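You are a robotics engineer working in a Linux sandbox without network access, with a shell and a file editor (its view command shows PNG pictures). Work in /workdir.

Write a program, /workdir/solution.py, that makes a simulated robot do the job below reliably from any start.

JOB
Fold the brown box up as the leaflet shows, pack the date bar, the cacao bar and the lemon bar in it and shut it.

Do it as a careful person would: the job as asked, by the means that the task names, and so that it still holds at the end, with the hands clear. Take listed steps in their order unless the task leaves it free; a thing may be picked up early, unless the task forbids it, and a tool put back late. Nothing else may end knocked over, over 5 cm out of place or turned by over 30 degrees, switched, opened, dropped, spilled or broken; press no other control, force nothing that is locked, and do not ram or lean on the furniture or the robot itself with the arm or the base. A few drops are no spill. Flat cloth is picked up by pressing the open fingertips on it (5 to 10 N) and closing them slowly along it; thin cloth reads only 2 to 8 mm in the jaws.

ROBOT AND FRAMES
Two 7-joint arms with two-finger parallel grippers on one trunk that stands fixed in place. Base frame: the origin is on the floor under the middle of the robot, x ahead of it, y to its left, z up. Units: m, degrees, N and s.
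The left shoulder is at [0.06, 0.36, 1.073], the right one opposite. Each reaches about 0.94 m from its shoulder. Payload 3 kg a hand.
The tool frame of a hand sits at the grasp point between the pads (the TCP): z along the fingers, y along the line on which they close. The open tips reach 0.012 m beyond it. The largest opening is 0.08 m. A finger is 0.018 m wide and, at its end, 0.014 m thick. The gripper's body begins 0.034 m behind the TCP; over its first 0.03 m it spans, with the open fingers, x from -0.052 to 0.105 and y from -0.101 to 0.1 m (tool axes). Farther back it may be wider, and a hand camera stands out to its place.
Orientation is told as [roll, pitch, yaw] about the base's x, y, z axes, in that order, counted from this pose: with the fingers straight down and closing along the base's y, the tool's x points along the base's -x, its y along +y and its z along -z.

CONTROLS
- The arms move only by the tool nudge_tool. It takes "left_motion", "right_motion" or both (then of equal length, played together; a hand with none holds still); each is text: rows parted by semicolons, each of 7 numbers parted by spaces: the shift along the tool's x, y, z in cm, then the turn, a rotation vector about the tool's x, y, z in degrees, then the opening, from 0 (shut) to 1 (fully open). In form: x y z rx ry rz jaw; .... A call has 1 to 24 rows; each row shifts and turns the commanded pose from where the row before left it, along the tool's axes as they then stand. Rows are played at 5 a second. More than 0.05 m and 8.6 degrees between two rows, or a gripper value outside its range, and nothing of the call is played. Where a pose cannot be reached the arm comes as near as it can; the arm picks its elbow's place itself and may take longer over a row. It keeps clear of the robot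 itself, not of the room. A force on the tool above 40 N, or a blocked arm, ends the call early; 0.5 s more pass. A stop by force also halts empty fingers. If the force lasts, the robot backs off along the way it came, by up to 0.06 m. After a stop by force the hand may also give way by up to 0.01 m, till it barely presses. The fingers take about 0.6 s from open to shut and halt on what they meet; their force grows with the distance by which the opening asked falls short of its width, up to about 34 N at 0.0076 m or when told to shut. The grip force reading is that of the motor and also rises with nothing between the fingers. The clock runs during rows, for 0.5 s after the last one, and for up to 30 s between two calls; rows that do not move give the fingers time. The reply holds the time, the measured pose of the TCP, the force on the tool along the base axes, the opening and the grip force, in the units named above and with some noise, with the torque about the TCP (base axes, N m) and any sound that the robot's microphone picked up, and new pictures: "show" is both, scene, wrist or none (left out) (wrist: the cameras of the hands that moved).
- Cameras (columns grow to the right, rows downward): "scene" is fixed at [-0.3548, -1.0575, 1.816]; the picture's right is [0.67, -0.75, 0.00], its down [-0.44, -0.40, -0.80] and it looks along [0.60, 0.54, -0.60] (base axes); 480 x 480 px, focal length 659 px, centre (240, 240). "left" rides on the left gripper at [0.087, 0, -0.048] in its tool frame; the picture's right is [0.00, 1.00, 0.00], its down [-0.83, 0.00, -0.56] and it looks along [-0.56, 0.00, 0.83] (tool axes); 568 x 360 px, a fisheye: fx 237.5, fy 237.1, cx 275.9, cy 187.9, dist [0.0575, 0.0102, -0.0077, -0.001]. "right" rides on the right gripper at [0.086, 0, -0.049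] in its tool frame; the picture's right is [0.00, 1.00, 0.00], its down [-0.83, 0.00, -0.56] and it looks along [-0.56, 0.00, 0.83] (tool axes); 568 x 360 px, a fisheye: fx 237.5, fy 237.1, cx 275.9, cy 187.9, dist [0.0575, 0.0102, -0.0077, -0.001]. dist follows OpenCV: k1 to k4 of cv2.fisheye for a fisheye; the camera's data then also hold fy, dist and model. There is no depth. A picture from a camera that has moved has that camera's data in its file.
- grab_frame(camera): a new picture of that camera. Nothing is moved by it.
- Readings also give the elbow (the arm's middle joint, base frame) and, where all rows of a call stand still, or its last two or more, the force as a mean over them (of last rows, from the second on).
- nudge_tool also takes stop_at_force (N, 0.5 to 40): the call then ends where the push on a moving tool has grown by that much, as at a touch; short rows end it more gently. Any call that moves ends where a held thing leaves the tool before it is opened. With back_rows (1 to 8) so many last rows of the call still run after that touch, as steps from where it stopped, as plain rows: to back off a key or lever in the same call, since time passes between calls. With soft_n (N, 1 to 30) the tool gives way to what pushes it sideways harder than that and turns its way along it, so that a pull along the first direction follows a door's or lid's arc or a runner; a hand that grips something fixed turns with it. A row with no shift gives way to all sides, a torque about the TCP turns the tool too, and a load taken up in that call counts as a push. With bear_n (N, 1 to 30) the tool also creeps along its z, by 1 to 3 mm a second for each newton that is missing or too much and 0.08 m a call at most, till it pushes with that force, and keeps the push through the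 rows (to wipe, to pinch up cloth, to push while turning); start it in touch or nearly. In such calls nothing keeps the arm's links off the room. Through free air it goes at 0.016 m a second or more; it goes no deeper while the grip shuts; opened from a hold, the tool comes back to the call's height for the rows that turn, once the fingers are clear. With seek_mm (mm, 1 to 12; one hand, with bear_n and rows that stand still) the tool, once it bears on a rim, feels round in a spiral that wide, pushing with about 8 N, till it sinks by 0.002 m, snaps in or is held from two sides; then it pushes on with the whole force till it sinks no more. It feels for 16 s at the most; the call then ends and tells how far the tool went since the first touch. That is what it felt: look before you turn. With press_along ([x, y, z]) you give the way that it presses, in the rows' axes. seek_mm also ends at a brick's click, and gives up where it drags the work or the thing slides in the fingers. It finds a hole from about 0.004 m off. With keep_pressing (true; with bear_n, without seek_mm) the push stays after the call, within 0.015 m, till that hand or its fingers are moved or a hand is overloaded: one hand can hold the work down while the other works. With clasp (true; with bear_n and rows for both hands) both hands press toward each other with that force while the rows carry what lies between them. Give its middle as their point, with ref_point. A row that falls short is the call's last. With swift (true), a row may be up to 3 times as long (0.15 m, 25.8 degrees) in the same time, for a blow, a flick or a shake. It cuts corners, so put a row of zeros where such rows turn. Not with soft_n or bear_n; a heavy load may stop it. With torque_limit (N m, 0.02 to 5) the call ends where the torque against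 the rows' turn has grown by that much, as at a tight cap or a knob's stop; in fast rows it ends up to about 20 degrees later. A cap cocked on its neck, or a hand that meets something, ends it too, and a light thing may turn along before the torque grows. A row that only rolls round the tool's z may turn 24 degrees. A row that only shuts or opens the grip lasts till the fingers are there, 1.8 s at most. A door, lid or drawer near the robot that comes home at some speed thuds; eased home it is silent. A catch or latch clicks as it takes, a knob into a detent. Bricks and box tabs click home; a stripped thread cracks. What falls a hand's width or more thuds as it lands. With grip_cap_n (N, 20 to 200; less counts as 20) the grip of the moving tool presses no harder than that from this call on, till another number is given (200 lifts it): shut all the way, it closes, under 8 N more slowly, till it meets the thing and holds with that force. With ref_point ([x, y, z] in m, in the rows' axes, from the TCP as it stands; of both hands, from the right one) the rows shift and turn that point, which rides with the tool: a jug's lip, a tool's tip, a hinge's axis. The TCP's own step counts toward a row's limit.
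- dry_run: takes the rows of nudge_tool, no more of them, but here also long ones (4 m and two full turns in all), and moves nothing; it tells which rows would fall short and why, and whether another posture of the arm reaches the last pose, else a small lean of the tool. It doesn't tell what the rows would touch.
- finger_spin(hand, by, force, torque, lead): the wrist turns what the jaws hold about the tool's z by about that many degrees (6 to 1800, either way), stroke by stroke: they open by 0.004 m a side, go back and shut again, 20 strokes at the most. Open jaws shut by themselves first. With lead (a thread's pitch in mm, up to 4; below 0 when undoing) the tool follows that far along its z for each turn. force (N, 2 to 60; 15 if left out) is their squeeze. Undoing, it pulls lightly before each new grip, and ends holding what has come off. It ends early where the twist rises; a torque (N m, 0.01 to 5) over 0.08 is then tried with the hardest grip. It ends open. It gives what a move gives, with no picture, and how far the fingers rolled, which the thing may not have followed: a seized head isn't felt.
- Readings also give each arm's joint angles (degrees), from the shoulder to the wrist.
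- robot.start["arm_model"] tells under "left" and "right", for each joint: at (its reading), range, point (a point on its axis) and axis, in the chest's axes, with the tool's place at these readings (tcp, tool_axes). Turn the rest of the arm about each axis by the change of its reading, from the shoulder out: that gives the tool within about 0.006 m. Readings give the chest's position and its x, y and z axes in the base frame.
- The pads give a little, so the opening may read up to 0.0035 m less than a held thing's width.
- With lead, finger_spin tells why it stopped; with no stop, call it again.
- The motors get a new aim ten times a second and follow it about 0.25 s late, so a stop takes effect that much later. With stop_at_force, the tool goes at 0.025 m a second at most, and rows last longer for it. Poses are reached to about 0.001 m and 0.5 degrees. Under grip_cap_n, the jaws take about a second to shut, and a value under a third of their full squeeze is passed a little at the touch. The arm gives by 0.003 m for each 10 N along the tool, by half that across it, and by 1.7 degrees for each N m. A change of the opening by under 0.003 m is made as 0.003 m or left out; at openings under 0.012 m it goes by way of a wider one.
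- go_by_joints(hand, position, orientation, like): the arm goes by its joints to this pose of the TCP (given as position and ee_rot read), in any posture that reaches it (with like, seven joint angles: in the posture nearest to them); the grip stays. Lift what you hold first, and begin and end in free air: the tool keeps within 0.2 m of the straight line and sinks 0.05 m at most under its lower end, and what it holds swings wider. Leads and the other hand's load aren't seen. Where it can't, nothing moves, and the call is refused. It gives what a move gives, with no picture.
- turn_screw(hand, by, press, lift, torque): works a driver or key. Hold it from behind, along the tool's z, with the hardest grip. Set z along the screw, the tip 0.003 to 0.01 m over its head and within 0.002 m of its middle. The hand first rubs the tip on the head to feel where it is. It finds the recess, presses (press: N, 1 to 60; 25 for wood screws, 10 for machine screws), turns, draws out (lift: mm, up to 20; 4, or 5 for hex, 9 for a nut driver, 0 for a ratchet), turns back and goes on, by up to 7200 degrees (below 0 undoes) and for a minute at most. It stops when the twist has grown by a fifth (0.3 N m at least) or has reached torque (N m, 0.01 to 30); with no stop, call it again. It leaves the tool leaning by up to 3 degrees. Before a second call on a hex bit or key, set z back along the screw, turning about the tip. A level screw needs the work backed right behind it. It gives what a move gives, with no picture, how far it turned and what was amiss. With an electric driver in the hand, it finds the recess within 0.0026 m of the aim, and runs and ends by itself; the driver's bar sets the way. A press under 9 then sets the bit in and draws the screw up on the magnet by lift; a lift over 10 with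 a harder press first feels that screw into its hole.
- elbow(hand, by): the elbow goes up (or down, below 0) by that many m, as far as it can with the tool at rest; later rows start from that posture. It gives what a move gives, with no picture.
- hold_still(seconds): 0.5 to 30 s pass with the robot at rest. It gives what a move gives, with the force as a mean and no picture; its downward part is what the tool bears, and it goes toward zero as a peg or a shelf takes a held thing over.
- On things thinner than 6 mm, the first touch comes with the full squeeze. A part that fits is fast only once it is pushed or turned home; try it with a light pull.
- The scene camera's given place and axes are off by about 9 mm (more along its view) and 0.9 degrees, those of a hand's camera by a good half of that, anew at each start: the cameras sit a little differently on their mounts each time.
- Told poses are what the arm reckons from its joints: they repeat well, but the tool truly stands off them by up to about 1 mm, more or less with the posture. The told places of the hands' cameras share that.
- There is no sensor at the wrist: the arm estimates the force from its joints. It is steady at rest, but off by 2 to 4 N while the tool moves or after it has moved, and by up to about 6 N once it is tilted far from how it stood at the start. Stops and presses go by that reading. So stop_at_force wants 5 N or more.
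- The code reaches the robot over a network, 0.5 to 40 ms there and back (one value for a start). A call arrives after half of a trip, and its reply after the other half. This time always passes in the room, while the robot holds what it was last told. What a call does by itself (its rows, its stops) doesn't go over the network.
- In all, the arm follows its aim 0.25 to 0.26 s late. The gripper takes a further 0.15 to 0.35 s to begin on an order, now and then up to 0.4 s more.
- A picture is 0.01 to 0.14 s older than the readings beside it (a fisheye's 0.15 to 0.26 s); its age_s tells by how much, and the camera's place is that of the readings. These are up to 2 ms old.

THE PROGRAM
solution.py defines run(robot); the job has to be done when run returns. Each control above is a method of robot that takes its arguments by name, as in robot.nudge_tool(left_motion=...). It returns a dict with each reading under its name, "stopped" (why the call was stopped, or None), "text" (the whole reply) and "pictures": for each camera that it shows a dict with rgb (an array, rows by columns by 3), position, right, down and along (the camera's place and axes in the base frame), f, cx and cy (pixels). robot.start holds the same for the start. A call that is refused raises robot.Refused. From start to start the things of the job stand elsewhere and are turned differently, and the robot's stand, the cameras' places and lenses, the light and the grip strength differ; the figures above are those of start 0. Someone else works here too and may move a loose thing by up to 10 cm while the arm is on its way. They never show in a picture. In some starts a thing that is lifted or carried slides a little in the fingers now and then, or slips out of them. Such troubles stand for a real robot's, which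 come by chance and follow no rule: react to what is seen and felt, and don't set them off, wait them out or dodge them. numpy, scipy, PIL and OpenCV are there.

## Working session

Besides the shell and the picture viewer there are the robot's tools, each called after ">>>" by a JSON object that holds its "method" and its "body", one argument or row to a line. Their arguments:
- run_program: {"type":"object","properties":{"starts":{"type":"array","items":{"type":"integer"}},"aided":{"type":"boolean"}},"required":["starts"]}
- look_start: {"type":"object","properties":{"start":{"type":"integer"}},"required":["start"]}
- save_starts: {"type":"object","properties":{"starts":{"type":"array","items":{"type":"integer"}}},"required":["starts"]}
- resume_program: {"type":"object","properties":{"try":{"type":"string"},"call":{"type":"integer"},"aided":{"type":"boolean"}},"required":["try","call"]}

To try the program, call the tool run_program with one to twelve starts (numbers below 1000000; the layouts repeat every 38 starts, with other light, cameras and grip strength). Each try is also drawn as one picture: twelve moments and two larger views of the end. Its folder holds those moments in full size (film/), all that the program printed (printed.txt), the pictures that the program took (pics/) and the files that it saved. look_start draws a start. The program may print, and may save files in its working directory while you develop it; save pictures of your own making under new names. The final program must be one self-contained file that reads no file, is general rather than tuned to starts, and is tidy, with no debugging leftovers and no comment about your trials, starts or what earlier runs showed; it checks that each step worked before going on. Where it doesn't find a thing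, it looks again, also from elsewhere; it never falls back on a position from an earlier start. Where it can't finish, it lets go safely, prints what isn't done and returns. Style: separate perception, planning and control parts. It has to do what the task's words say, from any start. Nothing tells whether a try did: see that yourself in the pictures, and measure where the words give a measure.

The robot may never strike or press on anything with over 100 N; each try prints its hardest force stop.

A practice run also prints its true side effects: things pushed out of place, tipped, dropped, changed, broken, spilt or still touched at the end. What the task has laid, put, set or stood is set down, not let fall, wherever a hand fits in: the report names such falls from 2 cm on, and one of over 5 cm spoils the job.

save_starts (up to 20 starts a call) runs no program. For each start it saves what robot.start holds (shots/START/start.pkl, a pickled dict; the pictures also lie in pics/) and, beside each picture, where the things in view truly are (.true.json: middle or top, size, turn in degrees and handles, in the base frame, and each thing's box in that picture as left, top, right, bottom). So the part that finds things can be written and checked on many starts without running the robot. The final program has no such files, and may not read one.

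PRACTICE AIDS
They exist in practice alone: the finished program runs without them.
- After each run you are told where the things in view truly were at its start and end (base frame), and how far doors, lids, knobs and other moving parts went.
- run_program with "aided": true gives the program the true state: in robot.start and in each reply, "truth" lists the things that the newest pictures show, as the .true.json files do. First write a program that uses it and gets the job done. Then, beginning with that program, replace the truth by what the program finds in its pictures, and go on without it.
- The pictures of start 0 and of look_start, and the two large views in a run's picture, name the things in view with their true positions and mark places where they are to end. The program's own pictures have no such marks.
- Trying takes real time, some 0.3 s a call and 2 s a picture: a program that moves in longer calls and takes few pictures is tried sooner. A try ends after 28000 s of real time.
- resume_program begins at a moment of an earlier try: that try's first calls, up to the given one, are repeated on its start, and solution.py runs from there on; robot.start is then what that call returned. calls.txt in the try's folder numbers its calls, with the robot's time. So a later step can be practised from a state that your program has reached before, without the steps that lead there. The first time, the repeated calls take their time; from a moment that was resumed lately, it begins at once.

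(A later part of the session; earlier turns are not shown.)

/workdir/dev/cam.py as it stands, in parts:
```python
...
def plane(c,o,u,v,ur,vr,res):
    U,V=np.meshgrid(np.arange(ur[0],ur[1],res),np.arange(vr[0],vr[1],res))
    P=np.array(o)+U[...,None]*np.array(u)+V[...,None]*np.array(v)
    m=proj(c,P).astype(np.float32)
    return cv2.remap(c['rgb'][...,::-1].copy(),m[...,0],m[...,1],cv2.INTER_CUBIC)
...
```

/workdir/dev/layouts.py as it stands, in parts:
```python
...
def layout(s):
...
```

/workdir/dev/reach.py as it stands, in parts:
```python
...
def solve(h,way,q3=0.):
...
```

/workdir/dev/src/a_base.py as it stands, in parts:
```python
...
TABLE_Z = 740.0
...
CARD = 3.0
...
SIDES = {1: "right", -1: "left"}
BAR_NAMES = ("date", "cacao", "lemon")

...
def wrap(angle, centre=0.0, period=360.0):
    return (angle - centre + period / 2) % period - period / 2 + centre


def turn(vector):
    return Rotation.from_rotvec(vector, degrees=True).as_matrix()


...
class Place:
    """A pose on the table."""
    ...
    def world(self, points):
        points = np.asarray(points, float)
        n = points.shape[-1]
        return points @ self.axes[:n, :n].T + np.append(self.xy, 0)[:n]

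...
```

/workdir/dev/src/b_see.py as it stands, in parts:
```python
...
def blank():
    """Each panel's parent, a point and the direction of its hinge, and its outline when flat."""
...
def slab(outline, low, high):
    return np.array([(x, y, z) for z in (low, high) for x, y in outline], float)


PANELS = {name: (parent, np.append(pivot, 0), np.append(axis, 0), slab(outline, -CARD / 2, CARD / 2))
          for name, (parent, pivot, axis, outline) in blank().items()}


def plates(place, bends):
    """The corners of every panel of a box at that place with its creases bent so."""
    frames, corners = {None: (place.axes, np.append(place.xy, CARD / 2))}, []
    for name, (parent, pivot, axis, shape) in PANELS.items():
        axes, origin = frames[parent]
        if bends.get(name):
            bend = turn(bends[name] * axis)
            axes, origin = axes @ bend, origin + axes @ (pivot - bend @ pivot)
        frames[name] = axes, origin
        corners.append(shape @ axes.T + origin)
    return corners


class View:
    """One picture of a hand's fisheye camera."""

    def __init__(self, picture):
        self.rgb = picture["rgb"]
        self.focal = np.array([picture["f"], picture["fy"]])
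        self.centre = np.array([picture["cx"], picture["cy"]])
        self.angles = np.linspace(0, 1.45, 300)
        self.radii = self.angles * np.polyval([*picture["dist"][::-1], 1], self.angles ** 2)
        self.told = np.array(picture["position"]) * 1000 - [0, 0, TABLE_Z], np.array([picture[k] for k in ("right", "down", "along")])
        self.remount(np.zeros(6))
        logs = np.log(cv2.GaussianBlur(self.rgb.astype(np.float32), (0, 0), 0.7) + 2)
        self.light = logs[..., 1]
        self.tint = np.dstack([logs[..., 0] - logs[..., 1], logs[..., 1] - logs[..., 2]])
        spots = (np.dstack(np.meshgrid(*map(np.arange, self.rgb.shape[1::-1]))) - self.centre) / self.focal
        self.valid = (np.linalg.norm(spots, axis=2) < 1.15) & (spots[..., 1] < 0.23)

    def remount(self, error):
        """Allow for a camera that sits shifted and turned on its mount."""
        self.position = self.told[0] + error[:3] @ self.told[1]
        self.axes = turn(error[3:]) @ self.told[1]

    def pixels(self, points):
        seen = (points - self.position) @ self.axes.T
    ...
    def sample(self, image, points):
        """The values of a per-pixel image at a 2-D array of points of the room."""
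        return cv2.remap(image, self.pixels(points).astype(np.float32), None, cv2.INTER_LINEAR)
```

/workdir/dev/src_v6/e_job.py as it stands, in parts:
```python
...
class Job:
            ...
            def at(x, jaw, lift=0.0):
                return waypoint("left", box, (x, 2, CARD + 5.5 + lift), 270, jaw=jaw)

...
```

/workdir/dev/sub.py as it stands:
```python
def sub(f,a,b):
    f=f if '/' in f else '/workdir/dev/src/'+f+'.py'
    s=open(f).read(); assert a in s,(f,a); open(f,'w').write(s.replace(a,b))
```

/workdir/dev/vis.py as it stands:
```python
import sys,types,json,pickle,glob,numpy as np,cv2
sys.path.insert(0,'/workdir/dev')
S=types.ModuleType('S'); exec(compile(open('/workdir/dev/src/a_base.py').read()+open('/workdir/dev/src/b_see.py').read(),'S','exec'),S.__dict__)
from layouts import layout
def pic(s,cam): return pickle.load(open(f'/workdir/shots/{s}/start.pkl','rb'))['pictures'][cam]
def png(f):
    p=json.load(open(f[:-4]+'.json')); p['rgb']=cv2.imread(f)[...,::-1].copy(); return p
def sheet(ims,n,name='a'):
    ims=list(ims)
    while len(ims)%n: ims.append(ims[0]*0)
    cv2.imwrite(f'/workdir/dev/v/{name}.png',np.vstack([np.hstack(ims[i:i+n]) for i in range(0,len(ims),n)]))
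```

View /workdir/dev/v/a.png

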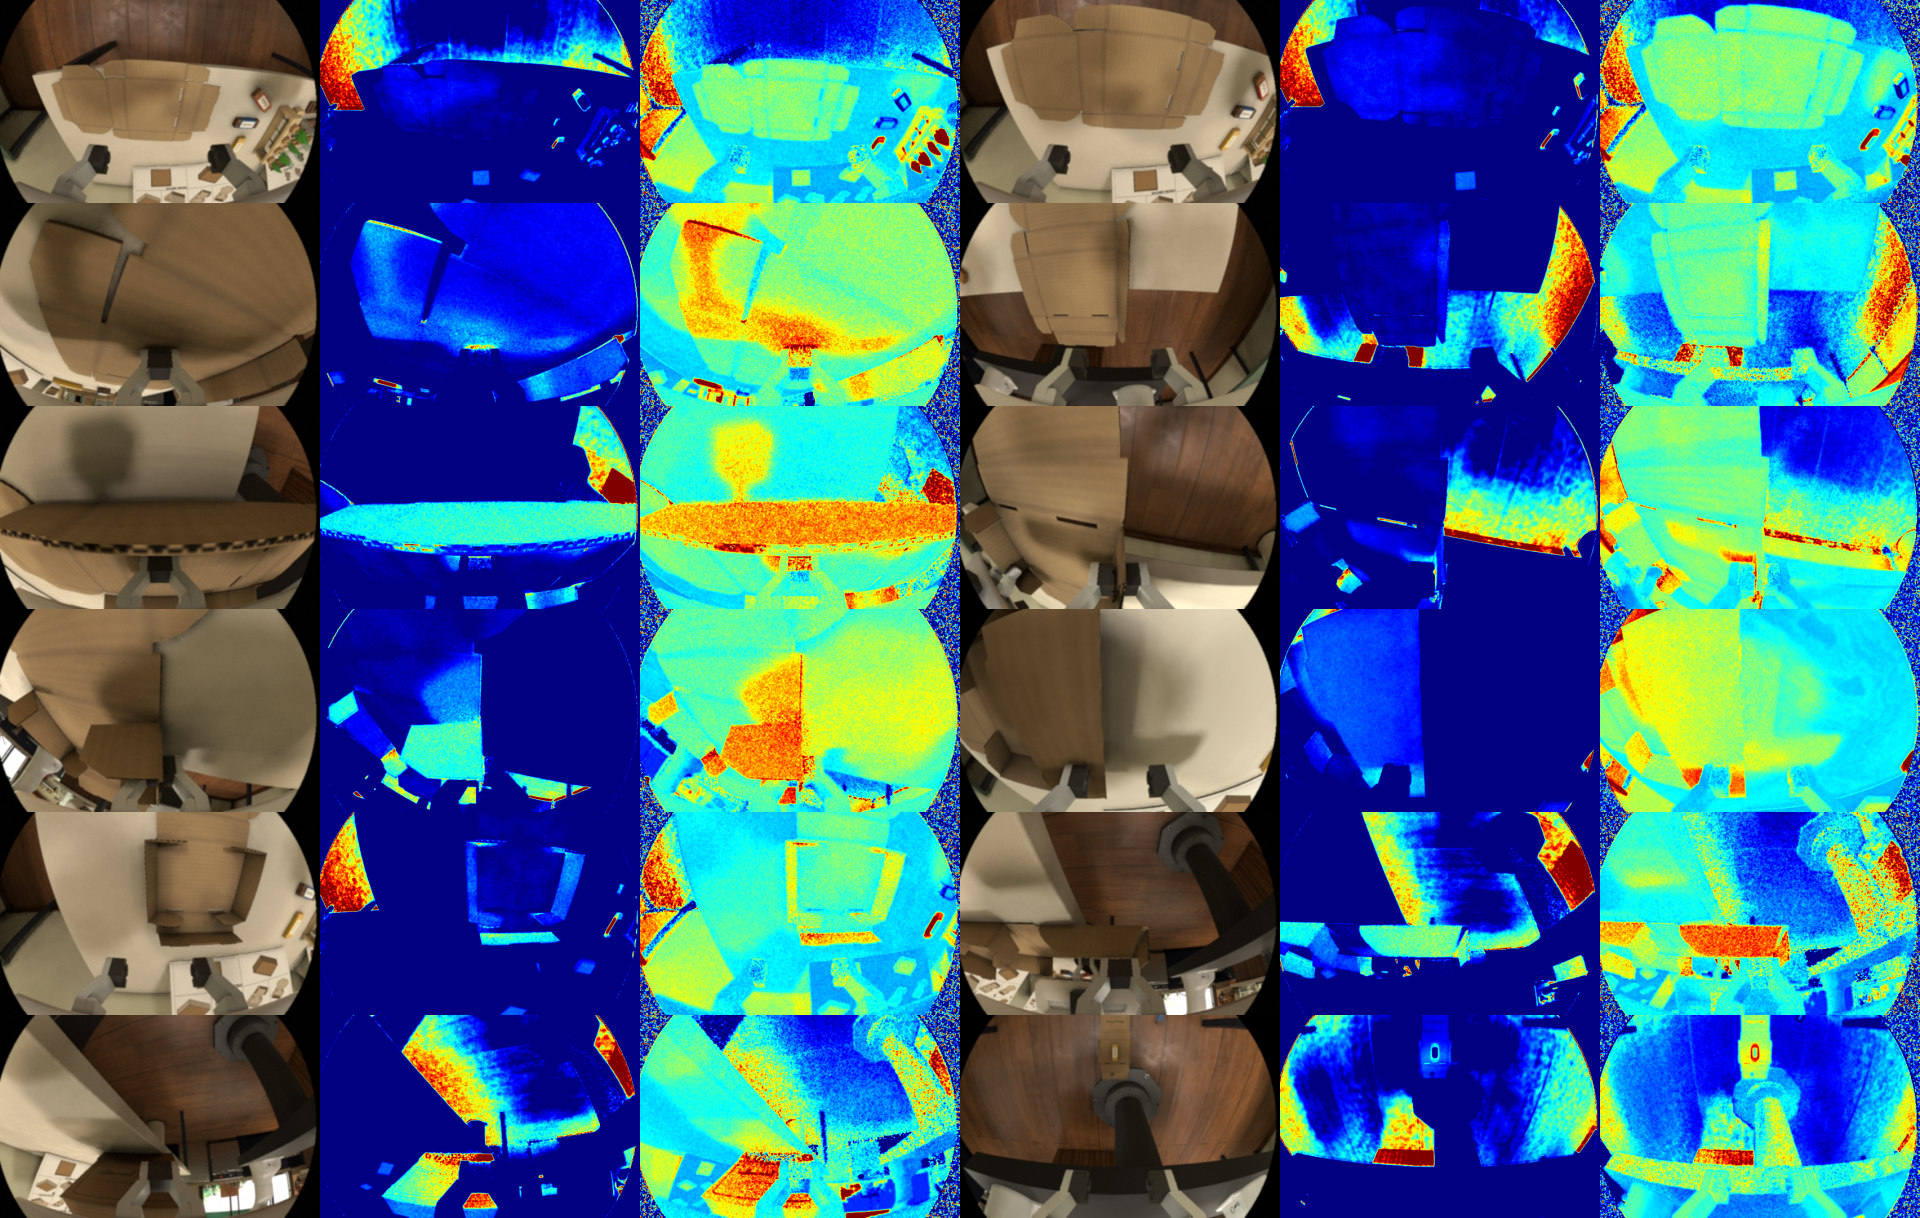

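```bash
cd /workdir/dev; cat > t.py <<'E'
from vis import *
def tref(v):
    g=np.dstack([*np.meshgrid(np.arange(545,810,5.),np.arange(-400,300,5.)),np.zeros((140,53))])
    ok=v.sample((v.valid&(v.rgb.max(2)<250)&(v.rgb.max(2)>60)).astype(np.float32),g)>.99
    t=v.sample(v.tint,g)[ok]; s=t.sum(1); return np.median(t[s<np.percentile(s,40)],0)
fs=['017_start1/pics/%s.png'%k for k in '000_right 007_right 025_right 035_right 094_right 137_left 145_right 172_right 188_right'.split()]+['029_start1/pics/%s.png'%k for k in '229_left 261_right 181_right'.split()]
ims=[]; R={c:tref(S.View(pic(1,c))) for c in S.HANDS}; print(R)
items=[(png('/workdir/runs/'+f),R[f.split('_')[-1][:-4]]) for f in fs]+[(pic(s,c),None) for s,c in((17,'left'),(24,'right'),(26,'left'),(18,'left'),(20,'right'),(29,'right'))]
for p,ref in items:
    v=S.View(p)
    if ref is None: ref=tref(v)
    print(ref.round(3),tref(v).round(3) if 1 else '')
    t=(v.tint-ref)[v.valid]; col=v.rgb[v.valid][:,::-1]
    im=np.full((203,280,3),255,np.uint8); x=np.clip((t[:,0]*300+60).astype(int),0,279); y=np.clip((170-t[:,1]*200).astype(int),0,202)
    o=np.argsort(v.light[v.valid]); cnt=np.zeros((203,280)); np.add.at(cnt,(y,x),1); im[y[o],x[o]]=col[o]; im[cnt<3]=255
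    for u in np.arange(-.1,.7,.1): cv2.line(im,(int(u*300+60),0),(int(u*300+60),203),(255,200,200) if abs(u)>.01 else (255,0,0))
    for u in np.arange(-.1,.9,.1): cv2.line(im,(0,int(170-u*200)),(280,int(170-u*200)),(255,200,200) if abs(u)>.01 else (255,0,0))
    ims.append(np.hstack([cv2.resize(v.rgb[...,::-1],(320,203),interpolation=cv2.INTER_AREA),im]))
sheet(ims,3)
E
python3 t.py 2>&1 | tail -30
```

```text
{'left': array([0.07497142, 0.16714624], dtype=float32), 'right': array([0.09741136, 0.18369251], dtype=float32)}
[0.097 0.184] [0.097 0.184]
[0.097 0.184] [0.099 0.187]
[0.097 0.184] [0.102 0.197]
[0.097 0.184] [0.131 0.256]
[0.097 0.184] [0.119 0.238]
[0.075 0.167] [0.07  0.164]
[0.097 0.184] [0.097 0.183]
[0.097 0.184] [0.126 0.249]
[0.097 0.184] [0.101 0.189]
[0.075 0.167] [0.072 0.167]
[0.097 0.184] [0.101 0.21 ]
[0.097 0.184] [0.11  0.227]
[0.06  0.171] [0.06  0.171]
[0.076 0.173] [0.076 0.173]
[0.159 0.302] [0.159 0.302]
[0.131 0.188] [0.131 0.188]
[0.085 0.147] [0.085 0.147]
[0.104 0.158] [0.104 0.158]
```

View /workdir/dev/v/a.png

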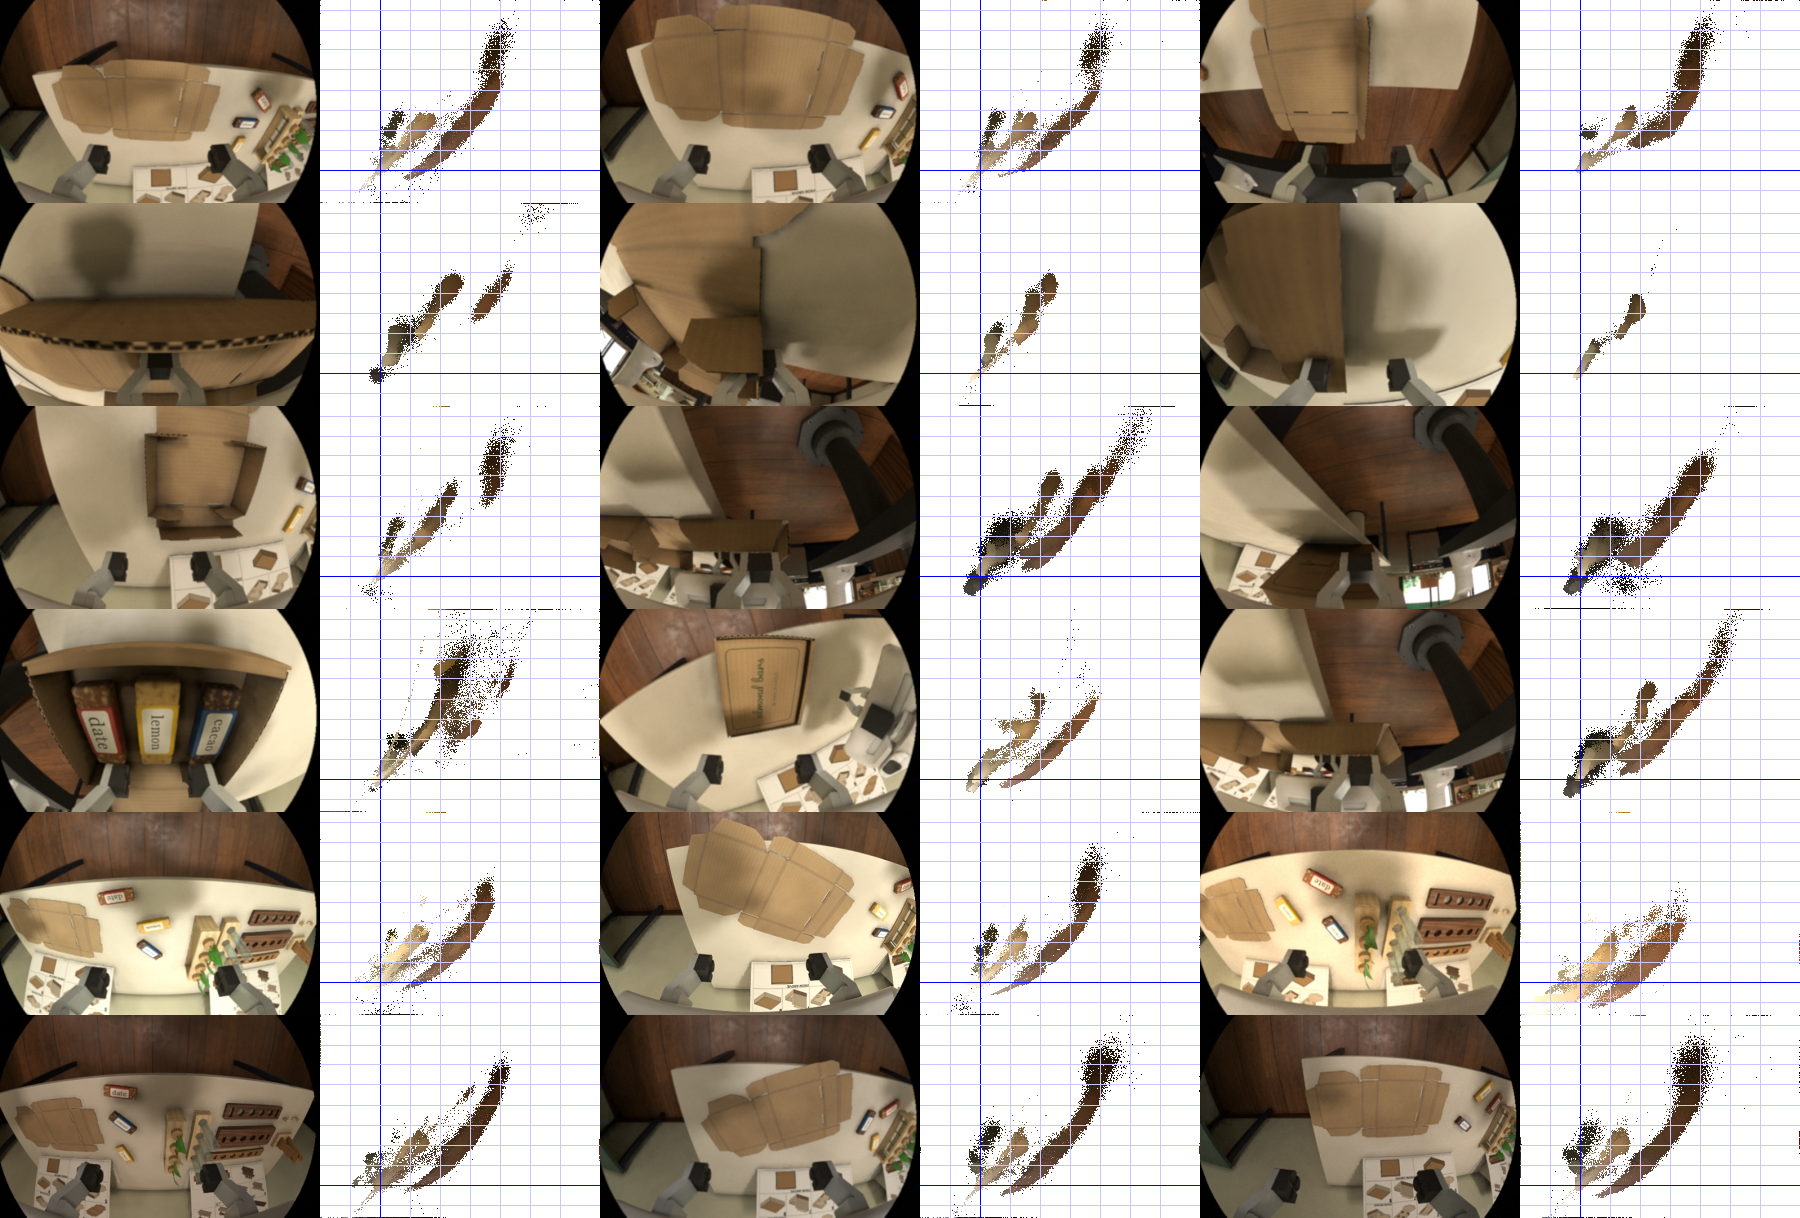

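```bash
cd /workdir/dev; python3 - <<'E'
s=open('src/b_see.py').read()
s=s[:s.index('PANELS = {')]+'''PANELS = {name: (parent, np.append(pivot, 0), np.append(axis, 0), slab(outline, -CARD / 2, CARD / 2))
          for name, (parent, pivot, axis, outline) in blank().items()}


def plates(place, bends):
    """The corners of every panel of a box at that place with its creases bent so."""
    frames, corners = {None: (place.axes, np.append(place.xy, CARD / 2))}, []
    for name, (parent, pivot, axis, shape) in PANELS.items():
        axes, origin = frames[parent]
        if bends.get(name):
            bend = turn(bends[name] * axis)
            axes, origin = axes @ bend, origin + axes @ (pivot - bend @ pivot)
        frames[name] = axes, origin
        corners.append(shape @ axes.T + origin)
    return corners


def block(place, half_width, half_length, low, high):
    return place.world(slab([(x, y) for x in (-half_width, half_width) for y in (-half_length, half_length)], low, high))


def bar_block(place):
    return block(place, BAR_W / 2, BAR_L / 2, 0, BAR_H)


class Chart:
    """A grid of square cells on the table; x runs along its columns and y along its rows."""

    def __init__(self, low, high, cell):
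        self.low, self.cell = np.array(low, float), cell
        x, y = np.meshgrid(*(np.arange(a, b + cell / 2, cell) for a, b in zip(low, high)))
        self.points = np.dstack([x, y, 0 * x])

    def paint(self, shapes, grow=0.0):
        """The cells that the hulls of the given sets of points cover."""
        image = np.zeros(self.points.shape[:2], np.uint8)
        for shape in shapes:
            cells = np.clip((shape[:, :2] - self.low) / self.cell, -2000, 2000)
            cv2.fillConvexPoly(image, cv2.convexHull(np.round(cells * 16).astype(np.int32)), 1, shift=4)
        return self.distance(image) <= grow if grow else image > 0

    def distance(self, marked):
        return cv2.distanceTransform((marked == 0).astype(np.uint8), cv2.DIST_L2, 5) * self.cell

    def read(self, image, points):
        cells = np.round((points[..., :2] - self.low) / self.cell).astype(int)
        return image[np.clip(cells[..., 1], 0, image.shape[0] - 1), np.clip(cells[..., 0], 0, image.shape[1] - 1)]


class View:
    """One picture of a hand's fisheye camera."""

    def __init__(self, picture, mount):
        self.focal = np.array([picture["f"], picture["fy"]])
        self.centre = np.array([picture["cx"], picture["cy"]])
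        self.angles = np.linspace(0, 1.45, 300)
        self.radii = self.angles * np.polyval([*picture["dist"][::-1], 1], self.angles ** 2)
        self.told_position = np.array(picture["position"]) * 1000 - [0, 0, TABLE_Z]
        self.told_axes = np.array([picture[key] for key in ("right", "down", "along")])
        self.remount(mount)
        self.rgb = picture["rgb"].astype(np.float32)
        logs = np.log(cv2.GaussianBlur(self.rgb, (0, 0), 0.9) + 2)
        self.light = logs[..., 1]
        self.tint = logs[..., :2] - logs[..., 1:]
        spots = (np.dstack(np.meshgrid(*map(np.arange, self.light.shape[::-1]))) - self.centre) / self.focal
        # The rim of the lens and the part with the hand's own fingers tell nothing.
        self.valid = ((np.linalg.norm(spots, axis=2) < 1.15) & (spots[..., 1] < 0.23)).astype(np.float32)
        self.evidence = {}

    def remount(self, error):
        """Allow for a camera that sits shifted and turned on its mount."""
        self.position = self.told_position + error[:3] @ self.told_axes
        self.axes = turn(error[3:]) @ self.told_axes

    def classify(self, card_tint):
        """Score every pixel from -1 to 1 for each kind of surface, by its tint against that of the card."""
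        red, yellow = np.moveaxis(self.tint - card_tint, 2, 0)
        hue = red - 0.3 * yellow
        glare = (self.rgb.max(axis=2) > 250) & (self.rgb.min(axis=2) > 170)
        margins = {
            "card": [(0.045 - hue) / 0.02, (hue + 0.042) / 0.02, (yellow + 0.1) / 0.05, (0.5 - yellow) / 0.05],
            "table": [np.maximum(glare, np.min([(-0.035 - hue) / 0.02, (hue + 0.15) / 0.02, (0.1 - yellow) / 0.05], axis=0))],
            "date": [(red - 0.25) / 0.05, (red - yellow - 0.22) / 0.05],
            "cacao": [(-0.2 - red) / 0.05, (-0.35 - yellow) / 0.05, 1 - 2 * glare],
            "lemon": [(yellow - 0.25) / 0.05, (-0.05 - hue) / 0.03, (red + 0.25) / 0.05],
        }
        self.evidence = {kind: (np.clip(np.min(m, axis=0), -1, 1) * self.valid).astype(np.float32) for kind, m in margins.items()}

    def pixels(self, points):
        seen = (points - self.position) @ self.axes.T
        off = np.linalg.norm(seen[..., :2], axis=-1, keepdims=True) + 1e-9
        radius = np.interp(np.arctan2(off, seen[..., 2:]), self.angles, self.radii, right=9)
        return self.centre + self.focal * radius * seen[..., :2] / off

    def rays(self, pixels):
        """Lines of sight in the camera's own axes."""
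        spots = (pixels - self.centre) / self.focal
        off = np.linalg.norm(spots, axis=-1, keepdims=True) + 1e-9
        angle = np.interp(off, self.radii, self.angles)
        return np.concatenate([np.sin(angle) * spots / off, np.cos(angle)], axis=-1)

    def cast(self, points):
        """Where the lines of sight through the points meet the table's plane."""
        sight = points - self.position
        return self.position - sight * self.position[2] / np.minimum(sight[..., 2:], -1e-3)

    def sample(self, image, points):
        return remap(image, self.pixels(points))


def remap(image, pixels):
    return cv2.remap(image, pixels.astype(np.float32), None, cv2.INTER_LINEAR)


def best_match(layers, chart, templates):
    """Slide sets of templates over charted layers; gives the best score, its place and its set's key."""
    best = (-np.inf, None, None)
    for key, kernels in templates:
        scores = sum(cv2.filter2D(layer, -1, kernel.astype(np.float32), borderType=cv2.BORDER_CONSTANT) for layer, kernel in zip(layers, kernels))
        cell = np.unravel_index(scores.argmax(), scores.shape)
        if scores[cell] > best[0]:
            best = (scores[cell], chart.points[cell][:2], key)
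    return best


def rough_box(view, guess, bends, yaws, spread):
    """The place within `spread` of the guess where the box's outline covers the card best."""
    cell, size = 5.0, 360.0
    chart = Chart(guess.xy - size - spread, guess.xy + size + spread, cell)
    frame = Chart(guess.xy - size, guess.xy + size, cell)

    def template(yaw):
        inside = frame.paint(map(view.cast, plates(Place(*guess.xy, yaw), bends)))
        return yaw, [2.0 * inside - (frame.distance(inside) < 20)]

    _, xy, yaw = best_match([view.sample(view.evidence["card"], chart.points)], chart, map(template, yaws))
    return Place(*xy, yaw)


def rough_bend(view, place, bends, name, choices):
    """The bend of one crease that fits the picture best; the one believed where the picture doesn't tell."""
    chart = Chart(place.xy - 380, place.xy + 380, 2.5)
    card = view.sample(view.evidence["card"], chart.points)

    def score(bend):
        inside = chart.paint(map(view.cast, plates(place, {**bends, name: bend})))
        return card[inside].sum() * chart.cell ** 2 - 4 * abs(bend - bends[name])

    return max([bends[name], *choices], key=score)


def trace(view, solids, reach):
    """Follow the outline of the solids and find the card's border within `reach` pixels of it.

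    Gives the numbers of the corners between which each find lies, the lines of sight to the finds,
    and how many points of the outline were in view.
    """
    flat = view.cast(np.vstack(solids))
    firsts = np.cumsum([0] + [len(solid) for solid in solids])
    hulls = [a + cv2.convexHull(flat[a:b, :2].astype(np.float32), returnPoints=False)[:, 0] for a, b in zip(firsts, firsts[1:])]
    ends, spots, normals, borders = [], [], [], []
    for hull in hulls:
        lines = []
        for a, b in zip(hull, np.roll(hull, -1)):
            length = np.linalg.norm(flat[b] - flat[a]) + 1e-9
            normal = np.cross(flat[b] - flat[a], [0, 0, 1]) / length
            lines.append([*normal[:2], -normal @ flat[a]])
            for offset in np.arange(3, min(length, 400) - 3, 4):
                ends.append((a, b))
                spots.append(flat[a] + (flat[b] - flat[a]) * offset / length)
                normals.append(normal)
        borders.append(np.array(lines))
    ends, spots, normals = map(np.array, (ends, spots, normals))
    beyond = spots[:, None] + normals[:, None] * np.array([[0.3], [4.0], [8.0]])
    bare = np.all([(beyond[..., :2] @ lines[:, :2].T + lines[:, 2]).max(axis=2).min(axis=1) > 0 for lines in borders], axis=0)
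    ends, spots, normals = ends[bare], spots[bare], normals[bare]

    at = view.pixels(spots)
    along = view.pixels(spots + np.cross([0, 0, 1], normals)) - at
    outward = along[:, ::-1] * [1, -1] / (np.linalg.norm(along, axis=1, keepdims=True) + 1e-9)
    outward *= np.sign(np.sum(outward * (view.pixels(spots + normals) - at), axis=1, keepdims=True))
    steps = np.arange(-reach - 4, reach + 4.25, 0.5)
    tracks = at[:, None] + steps[:, None] * outward[:, None]
    seen = remap(view.valid, tracks).min(axis=1) > 0.99
    drop = cv2.filter2D(remap(view.evidence["card"], tracks), -1, np.sign(np.arange(7.0, -8, -1))[None] / 14)[:, 8:-8]
    rough = steps[8:-8][(drop - 0.015 * np.abs(steps[8:-8])).argmax(axis=1)]
    slope = np.linalg.norm(cv2.filter2D(remap(view.rgb, tracks), -1, np.array([[-1.0, -1, 0, 1, 1]])), axis=2)
    weights = (slope * (np.abs(steps - rough[:, None]) < 2.3)) ** 4 + 1e-9
    found = at + outward * (weights @ steps / weights.sum(axis=1))[:, None]
    good = seen & (drop.max(axis=1) > 0.45)
    return ends[good], view.rays(found[good]), seen.sum()


def fit_box(views, place, bends, mounts=()):
    """Fit the box's place and bends to its outline in the views.

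    `mounts` lists groups of views of one camera each, whose mount is then fitted too. Gives the place,
    the bends, the mounts and, for each view, the share of the outline that lies on the card's border.
    """
    names = [name for name in PANELS if name != "base"]
    prior = np.r_[place.xy, place.yaw, [bends.get(name, 0.0) for name in names], np.zeros(6 * len(mounts))]
    play = np.r_[100, 100, 30, [6.0 if bends.get(name) else 0.7 for name in names], [5, 5, 5, 0.5, 0.5, 0.5] * len(mounts)]

    def unpack(values):
        errors = values[3 + len(names):].reshape(-1, 6)
        for group, error in zip(mounts, errors):
            for view in group:
                view.remount(error)
        return Place(*values[:3]), dict(zip(names, values[3:])), errors

    def misses(values, traces):
        corners = np.vstack(plates(*unpack(values)[:2]))
        for view, (ends, rays, _) in zip(views, traces):
            normals = np.cross(corners[ends[:, 0]] - view.position, corners[ends[:, 1]] - view.position)
            yield view.focal[0] * np.sum(normals * (rays @ view.axes), axis=1) / np.linalg.norm(normals, axis=1)

    values = prior
    for reach in (12, 7, 3, 2):
        solids = plates(*unpack(values)[:2])
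        traces = [trace(view, solids, reach) for view in views]
        for _ in range(2):
            miss = np.concatenate([*misses(values, traces)])
            slopes = np.array([np.concatenate([*misses(values + 1e-3 * row, traces)]) - miss for row in np.diag(play)]).T / 1e-3
            change = np.zeros(len(values))
            for _ in range(8):
                weights = 0.5 / (1 + ((miss + slopes @ change) / (reach / 4)) ** 2)
                normal = slopes.T @ (weights[:, None] * slopes) + np.eye(len(values))
                change = -np.linalg.solve(normal, slopes.T @ (weights * miss) + (values - prior) / play)
            values = values + change * play
    shares = [np.sum(np.abs(miss) < 1.2) / max(count, 100) for miss, (_, _, count) in zip(misses(values, traces), traces)]
    return (*unpack(values), shares)


def typical_tint(view, points, saturated=False):
    """The median tint at those points; with `saturated`, of the more deeply coloured kind among them."""
    tints = view.sample(view.tint, points)[view.sample(view.valid, points) > 0.99]
    if saturated and len(tints):
        depth = tints.sum(axis=1)
        tints = tints[depth >= np.mean(np.percentile(depth, [15, 85]))]
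    return np.median(tints, axis=0) if len(tints) else np.zeros(2)


def table_edge(views):
    """How far ahead the table begins, or None."""
    chart = Chart((380, -450), (680, 450), 1.0)
    rise = 0
    for view in views:
        if view.position[0] > 560:
            table, card = (view.sample(view.evidence[kind], chart.points) for kind in ("table", "card"))
            floor = np.clip(-np.maximum(table, card), 0, 1)
            rise = rise + cv2.filter2D(np.clip(table, 0, 1) - floor, -1, np.sign(np.arange(-6.0, 7))[None] / 12).clip(0).__pow__(3).sum(axis=0)
    return chart.points[0, np.argmax(rise), 0] if np.max(rise) > 60 else None


def find_bar(view, name, edge):
    """The place of the bar with that wrapper, or None."""
    wide = Chart((edge, -450), (1020, 450), 2.5)
    colour = cv2.GaussianBlur(view.sample(view.evidence[name], wide.points + [0, 0, BAR_H]).clip(0), (0, 0), 6)
    if colour.max() < 0.12:
        return None
    place = Place(*wide.points[np.unravel_index(colour.argmax(), colour.shape)][:2], 90)
    for cell, span, step in ((2.0, 90, 9), (1.0, 12, 1.5)):
        chart, frame = (Chart(place.xy - size, place.xy + size, cell) for size in (140, 100))

        def template(yaw):
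            bar = Place(*place.xy, yaw)
            body, wrapper, label = (frame.paint([view.cast(corners)]) for corners in (
                bar_block(bar), block(bar, BAR_W / 2, WRAPPER_L / 2, 0, BAR_H), block(bar, 12, 23, BAR_H, BAR_H)))
            around = (frame.distance(body) < 7) & ~body
            return yaw, [3.0 * (wrapper & ~label) - 3.0 * (around | label), 1.0 * (body & ~label) - around]

        layers = [view.sample(view.evidence[name], chart.points).clip(0), -view.sample(view.evidence["table"], chart.points)]
        layers[1] *= np.linalg.norm(chart.points - view.cast(np.append(place.xy, BAR_H / 2)), axis=2) < 90
        _, xy, yaw = best_match(layers, chart, map(template, place.yaw + np.arange(-span, span + 1, step)))
        place = Place(*xy, yaw)
    return place
'''
open('src/b_see.py','w').write(s)
from sub import sub
sub('a_base','BAR_NAMES =','BAR_W, BAR_L, BAR_H, WRAPPER_L = 34.0, 95.0, 19.0, 55.0\nBAR_NAMES =')
E
cat >> vis.py <<'E'
def overlay(v,solids,scale=1,col=(0,255,0),im=None):
    if im is None: im=cv2.resize(v.rgb[...,::-1].astype(np.uint8),None,fx=scale,fy=scale,interpolation=cv2.INTER_CUBIC)
    for c in solids:
        f=v.cast(c); h=f[cv2.convexHull(f[:,:2].astype(np.float32),returnPoints=False)[:,0]]
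        P=np.vstack([np.linspace(a,b,8) for a,b in zip(h,np.roll(h,-1,0))]); cv2.polylines(im,[np.round(((v.pixels(P)+.5)*scale-.5)*16).astype(np.int32)],True,col,1,cv2.LINE_AA,4)
    return im
E
cat > t.py <<'E'
from vis import *
import time
ims=[];ev=[]
for s in range(38):
    t=time.time(); v=S.View(pic(s,'right'),np.zeros(6)); tint=S.typical_tint(v,S.Chart((550,-400),(810,0),5).points,True); v.classify(tint)
    p=S.rough_box(v,S.Place(680,-200,0),{},np.arange(0,360,5),100); t1=time.time()
    q,b,m,sh=S.fit_box([v],p,{},[[v]]); b0=layout(s)[0]
    tint2=S.typical_tint(v,q.world(S.Chart((-70,-140),(70,240),5).points))
    print(s,'rough',(np.r_[p.xy,p.yaw]-b0).round(0)[:2],'fit',(np.r_[q.xy,S.wrap(q.yaw,b0[2])]-b0).round(1),m.round(1),np.round(sh,2),(tint-tint2).round(3),'%.1f %.1f'%(t1-t,time.time()-t1))
    if s in(0,11,17,20,24,26): ims.append(overlay(v,S.plates(q,b))); ev.append(cv2.cvtColor(((v.evidence['card']+1)*127).astype(np.uint8),cv2.COLOR_GRAY2BGR))
sheet(ims+ev,3)
E
python3 t.py
```

```text
0 rough [-4. -4.] fit [ 4.1 -3.9  0.6] [[-0.   1.3 -2.   0.3  0.1  0.1]] [1.] [-0.002 -0.004] 0.4 0.1
1 rough [-2.  3.] fit [0.3 4.7 0.6] [[-0.   0.4 -0.6  0.4  0.1  0. ]] [0.93] [0.018 0.018] 0.4 0.1
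2 rough [1. 0.] fit [ 1.1  2.5 -0. ] [[-0.   1.4 -2.   0.3 -0.1 -0. ]] [0.96] [ 0.    -0.002] 0.4 0.1
3 rough [-1. -9.] fit [-2.2 -7.7  0. ] [[-0.   0.3 -0.5  0.1  0.   0. ]] [1.] [-0.004 -0.01 ] 0.4 0.1
4 rough [-3.  4.] fit [-4.6  2.   0.8] [[-0.  -3.5  5.1 -0.1  0.3  0.2]] [0.97] [-0.001 -0.003] 0.4 0.1
5 rough [4. 0.] fit [-5.3  3.1  0.6] [[-0.  -6.4  9.4 -0.2 -0.2 -0.2]] [0.9] [ 0.001 -0.   ] 0.4 0.1
6 rough [3. 5.] fit [ 4.9 -0.6  0.3] [[ 0.  -1.   1.5  0.1  0.4  0.2]] [0.96] [-0.001 -0.003] 0.4 0.2
7 rough [ 2. -3.] fit [ 4.3 -0.6  0.9] [[-0.  -1.8  2.7  0.3 -0.  -0. ]] [0.95] [-0.002 -0.006] 0.4 0.1
8 rough [ 2. -1.] fit [ 1.1 -1.8  0. ] [[ 0.  -0.9  1.3  0.  -0.1 -0. ]] [0.9] [0.001 0.   ] 0.4 0.1
9 rough [4. 3.] fit [-2.3 -2.1 -0.4] [[ 0.  -5.2  7.7  0.1  0.3  0.2]] [0.97] [-0.001 -0.003] 0.4 0.2
10 rough [ 6. -1.] fit [ 6.4 -1.5 -0.1] [[ 0.   0.7 -1.   0.1  0.1  0.1]] [0.97] [-0.001 -0.002] 0.4 0.1
11 rough [ -1. -12.] fit [10.1 -3.1  0.2] [[-0.   3.8 -5.7  0.7 -0.5 -0.4]] [0.97] [ 0.    -0.001] 0.4 0.2
12 rough [ 3. -1.] fit [ 3.9 -2.3 -0.2] [[ 0.   0.9 -1.3  0.3  0.2  0.1]] [1.] [-0.002 -0.005] 0.4 0.1
13 rough [ 3. -4.] fit [-1.8 -6.1 -0.1] [[ 0.  -0.4  0.6 -0.   0.2  0.2]] [0.98] [-0.    -0.004] 0.4 0.1
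14 rough [-2.  7.] fit [5.8 5.  0.1] [[ 0.   3.1 -4.6  0.5  0.1  0.1]] [0.94] [-0.001 -0.004] 0.4 0.1
15 rough [ 8. -4.] fit [ 3.8 -5.2 -0. ] [[ 0.  -4.7  6.9 -0.2  0.1  0.1]] [0.96] [-0.004 -0.005] 0.4 0.2
16 rough [-10.  -7.] fit [-7.6 -6.2  1. ] [[-0.  -2.5  3.6  0.1 -0.  -0. ]] [0.94] [-0.    -0.005] 0.4 0.1
17 rough [5. 5.] fit [1.  0.2 0.7] [[ 0.  -1.4  2.1 -0.1  0.4  0.3]] [0.99] [-0.003 -0.006] 0.4 0.1
18 rough [10. -1.] fit [ 6.5 -3.2  0.3] [[-0.  -2.3  3.4  0.1  0.3  0.2]] [1.] [-0.002 -0.005] 0.4 0.1
19 rough [-12.   3.] fit [-4.2  1.7  0.2] [[ 0.  -0.5  0.8  0.4  0.1  0.1]] [0.97] [-0.001 -0.003] 0.4 0.2
20 rough [-3.  3.] fit [0.5 2.6 0.2] [[-0.  -0.6  0.9  0.3  0.   0. ]] [1.] [-0.001 -0.001] 0.4 0.1
21 rough [-7.  2.] fit [-12.3  -0.4   0.1] [[ 0.  -2.9  4.3  0.1  0.   0. ]] [0.97] [-0.001 -0.002] 0.4 0.1
22 rough [  0. -10.] fit [-1.8 -7.6 -0. ] [[-0.   1.7 -2.5  0.  -0.2 -0.1]] [1.] [-0.001 -0.003] 0.4 0.1
23 rough [2. 7.] fit [-1.1  2.1  0.4] [[ 0.  -3.8  5.6  0.3  0.2  0.1]] [0.95] [ 0.    -0.001] 0.4 0.1
24 rough [-6.  8.] fit [ 1.7  2.5 -0.1] [[ 0.   5.3 -7.8  0.7  0.1  0.1]] [0.98] [-0.003 -0.004] 0.3 0.1
25 rough [-14.  11.] fit [0.9 8.6 0.6] [[ 0.   3.5 -5.2  0.5  0.   0. ]] [0.97] [-0.001 -0.006] 0.3 0.1
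26 rough [-8.  0.] fit [-4.2 -2.1  0.1] [[ 0.   0.2 -0.3  0.5  0.1  0.1]] [0.99] [-0.002 -0.006] 0.3 0.1
27 rough [-3. -5.] fit [-1.5  0.4  0.3] [[-0.  -2.2  3.3  0.5 -0.5 -0.4]] [0.95] [-0.001 -0.004] 0.3 0.1
28 rough [5. 4.] fit [-4.1  1.1 -0.1] [[ 0.  -3.7  5.4 -0.1  0.4  0.3]] [0.98] [0.007 0.008] 0.3 0.1
29 rough [-1.  2.] fit [-7.1 -3.4 -0.3] [[ 0.  -6.8 10.1  0.1  0.4  0.2]] [0.98] [-0.002 -0.005] 0.3 0.2
30 rough [ 0. -2.] fit [-0.6 -5.2 -0. ] [[ 0.  -0.5  0.7  0.4  0.1  0.1]] [0.98] [0.001 0.   ] 0.4 0.1
31 rough [ -2. -10.] fit [ -4.6 -11.5   0.2] [[-0.  -1.8  2.6  0.2  0.4  0.3]] [0.97] [-0.002 -0.005] 0.3 0.1
32 rough [3. 4.] fit [1.7 3.7 0.1] [[ 0.   0.1 -0.1 -0.  -0.1 -0.1]] [0.92] [-0.001 -0.002] 0.3 0.1
33 rough [-2.  3.] fit [-6.1  0.1  0.3] [[ 0.  -3.2  4.8  0.1  0.2  0.1]] [0.97] [-0.003 -0.006] 0.4 0.1
34 rough [5. 7.] fit [ 4.3  4.8 -0.1] [[ 0.   2.2 -3.2  0.2  0.2  0.1]] [0.96] [-0.002 -0.003] 0.4 0.1
35 rough [ 4. -7.] fit [ 4.5 -2.4  0.8] [[-0.   1.  -1.4 -0.1 -0.1 -0.1]] [0.93] [-0.001 -0.008] 0.4 0.1
36 rough [2. 0.] fit [-6.4 -1.8  0.7] [[-0.  -7.7 11.4  0.2 -0.  -0. ]] [0.94] [0.001 0.001] 0.4 0.1
37 rough [-3. -6.] fit [ 7.5 -0.4 -0.8] [[-0.   3.5 -5.2  0.4 -0.1 -0.1]] [0.94] [-0.    -0.003] 0.4 0.1
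```

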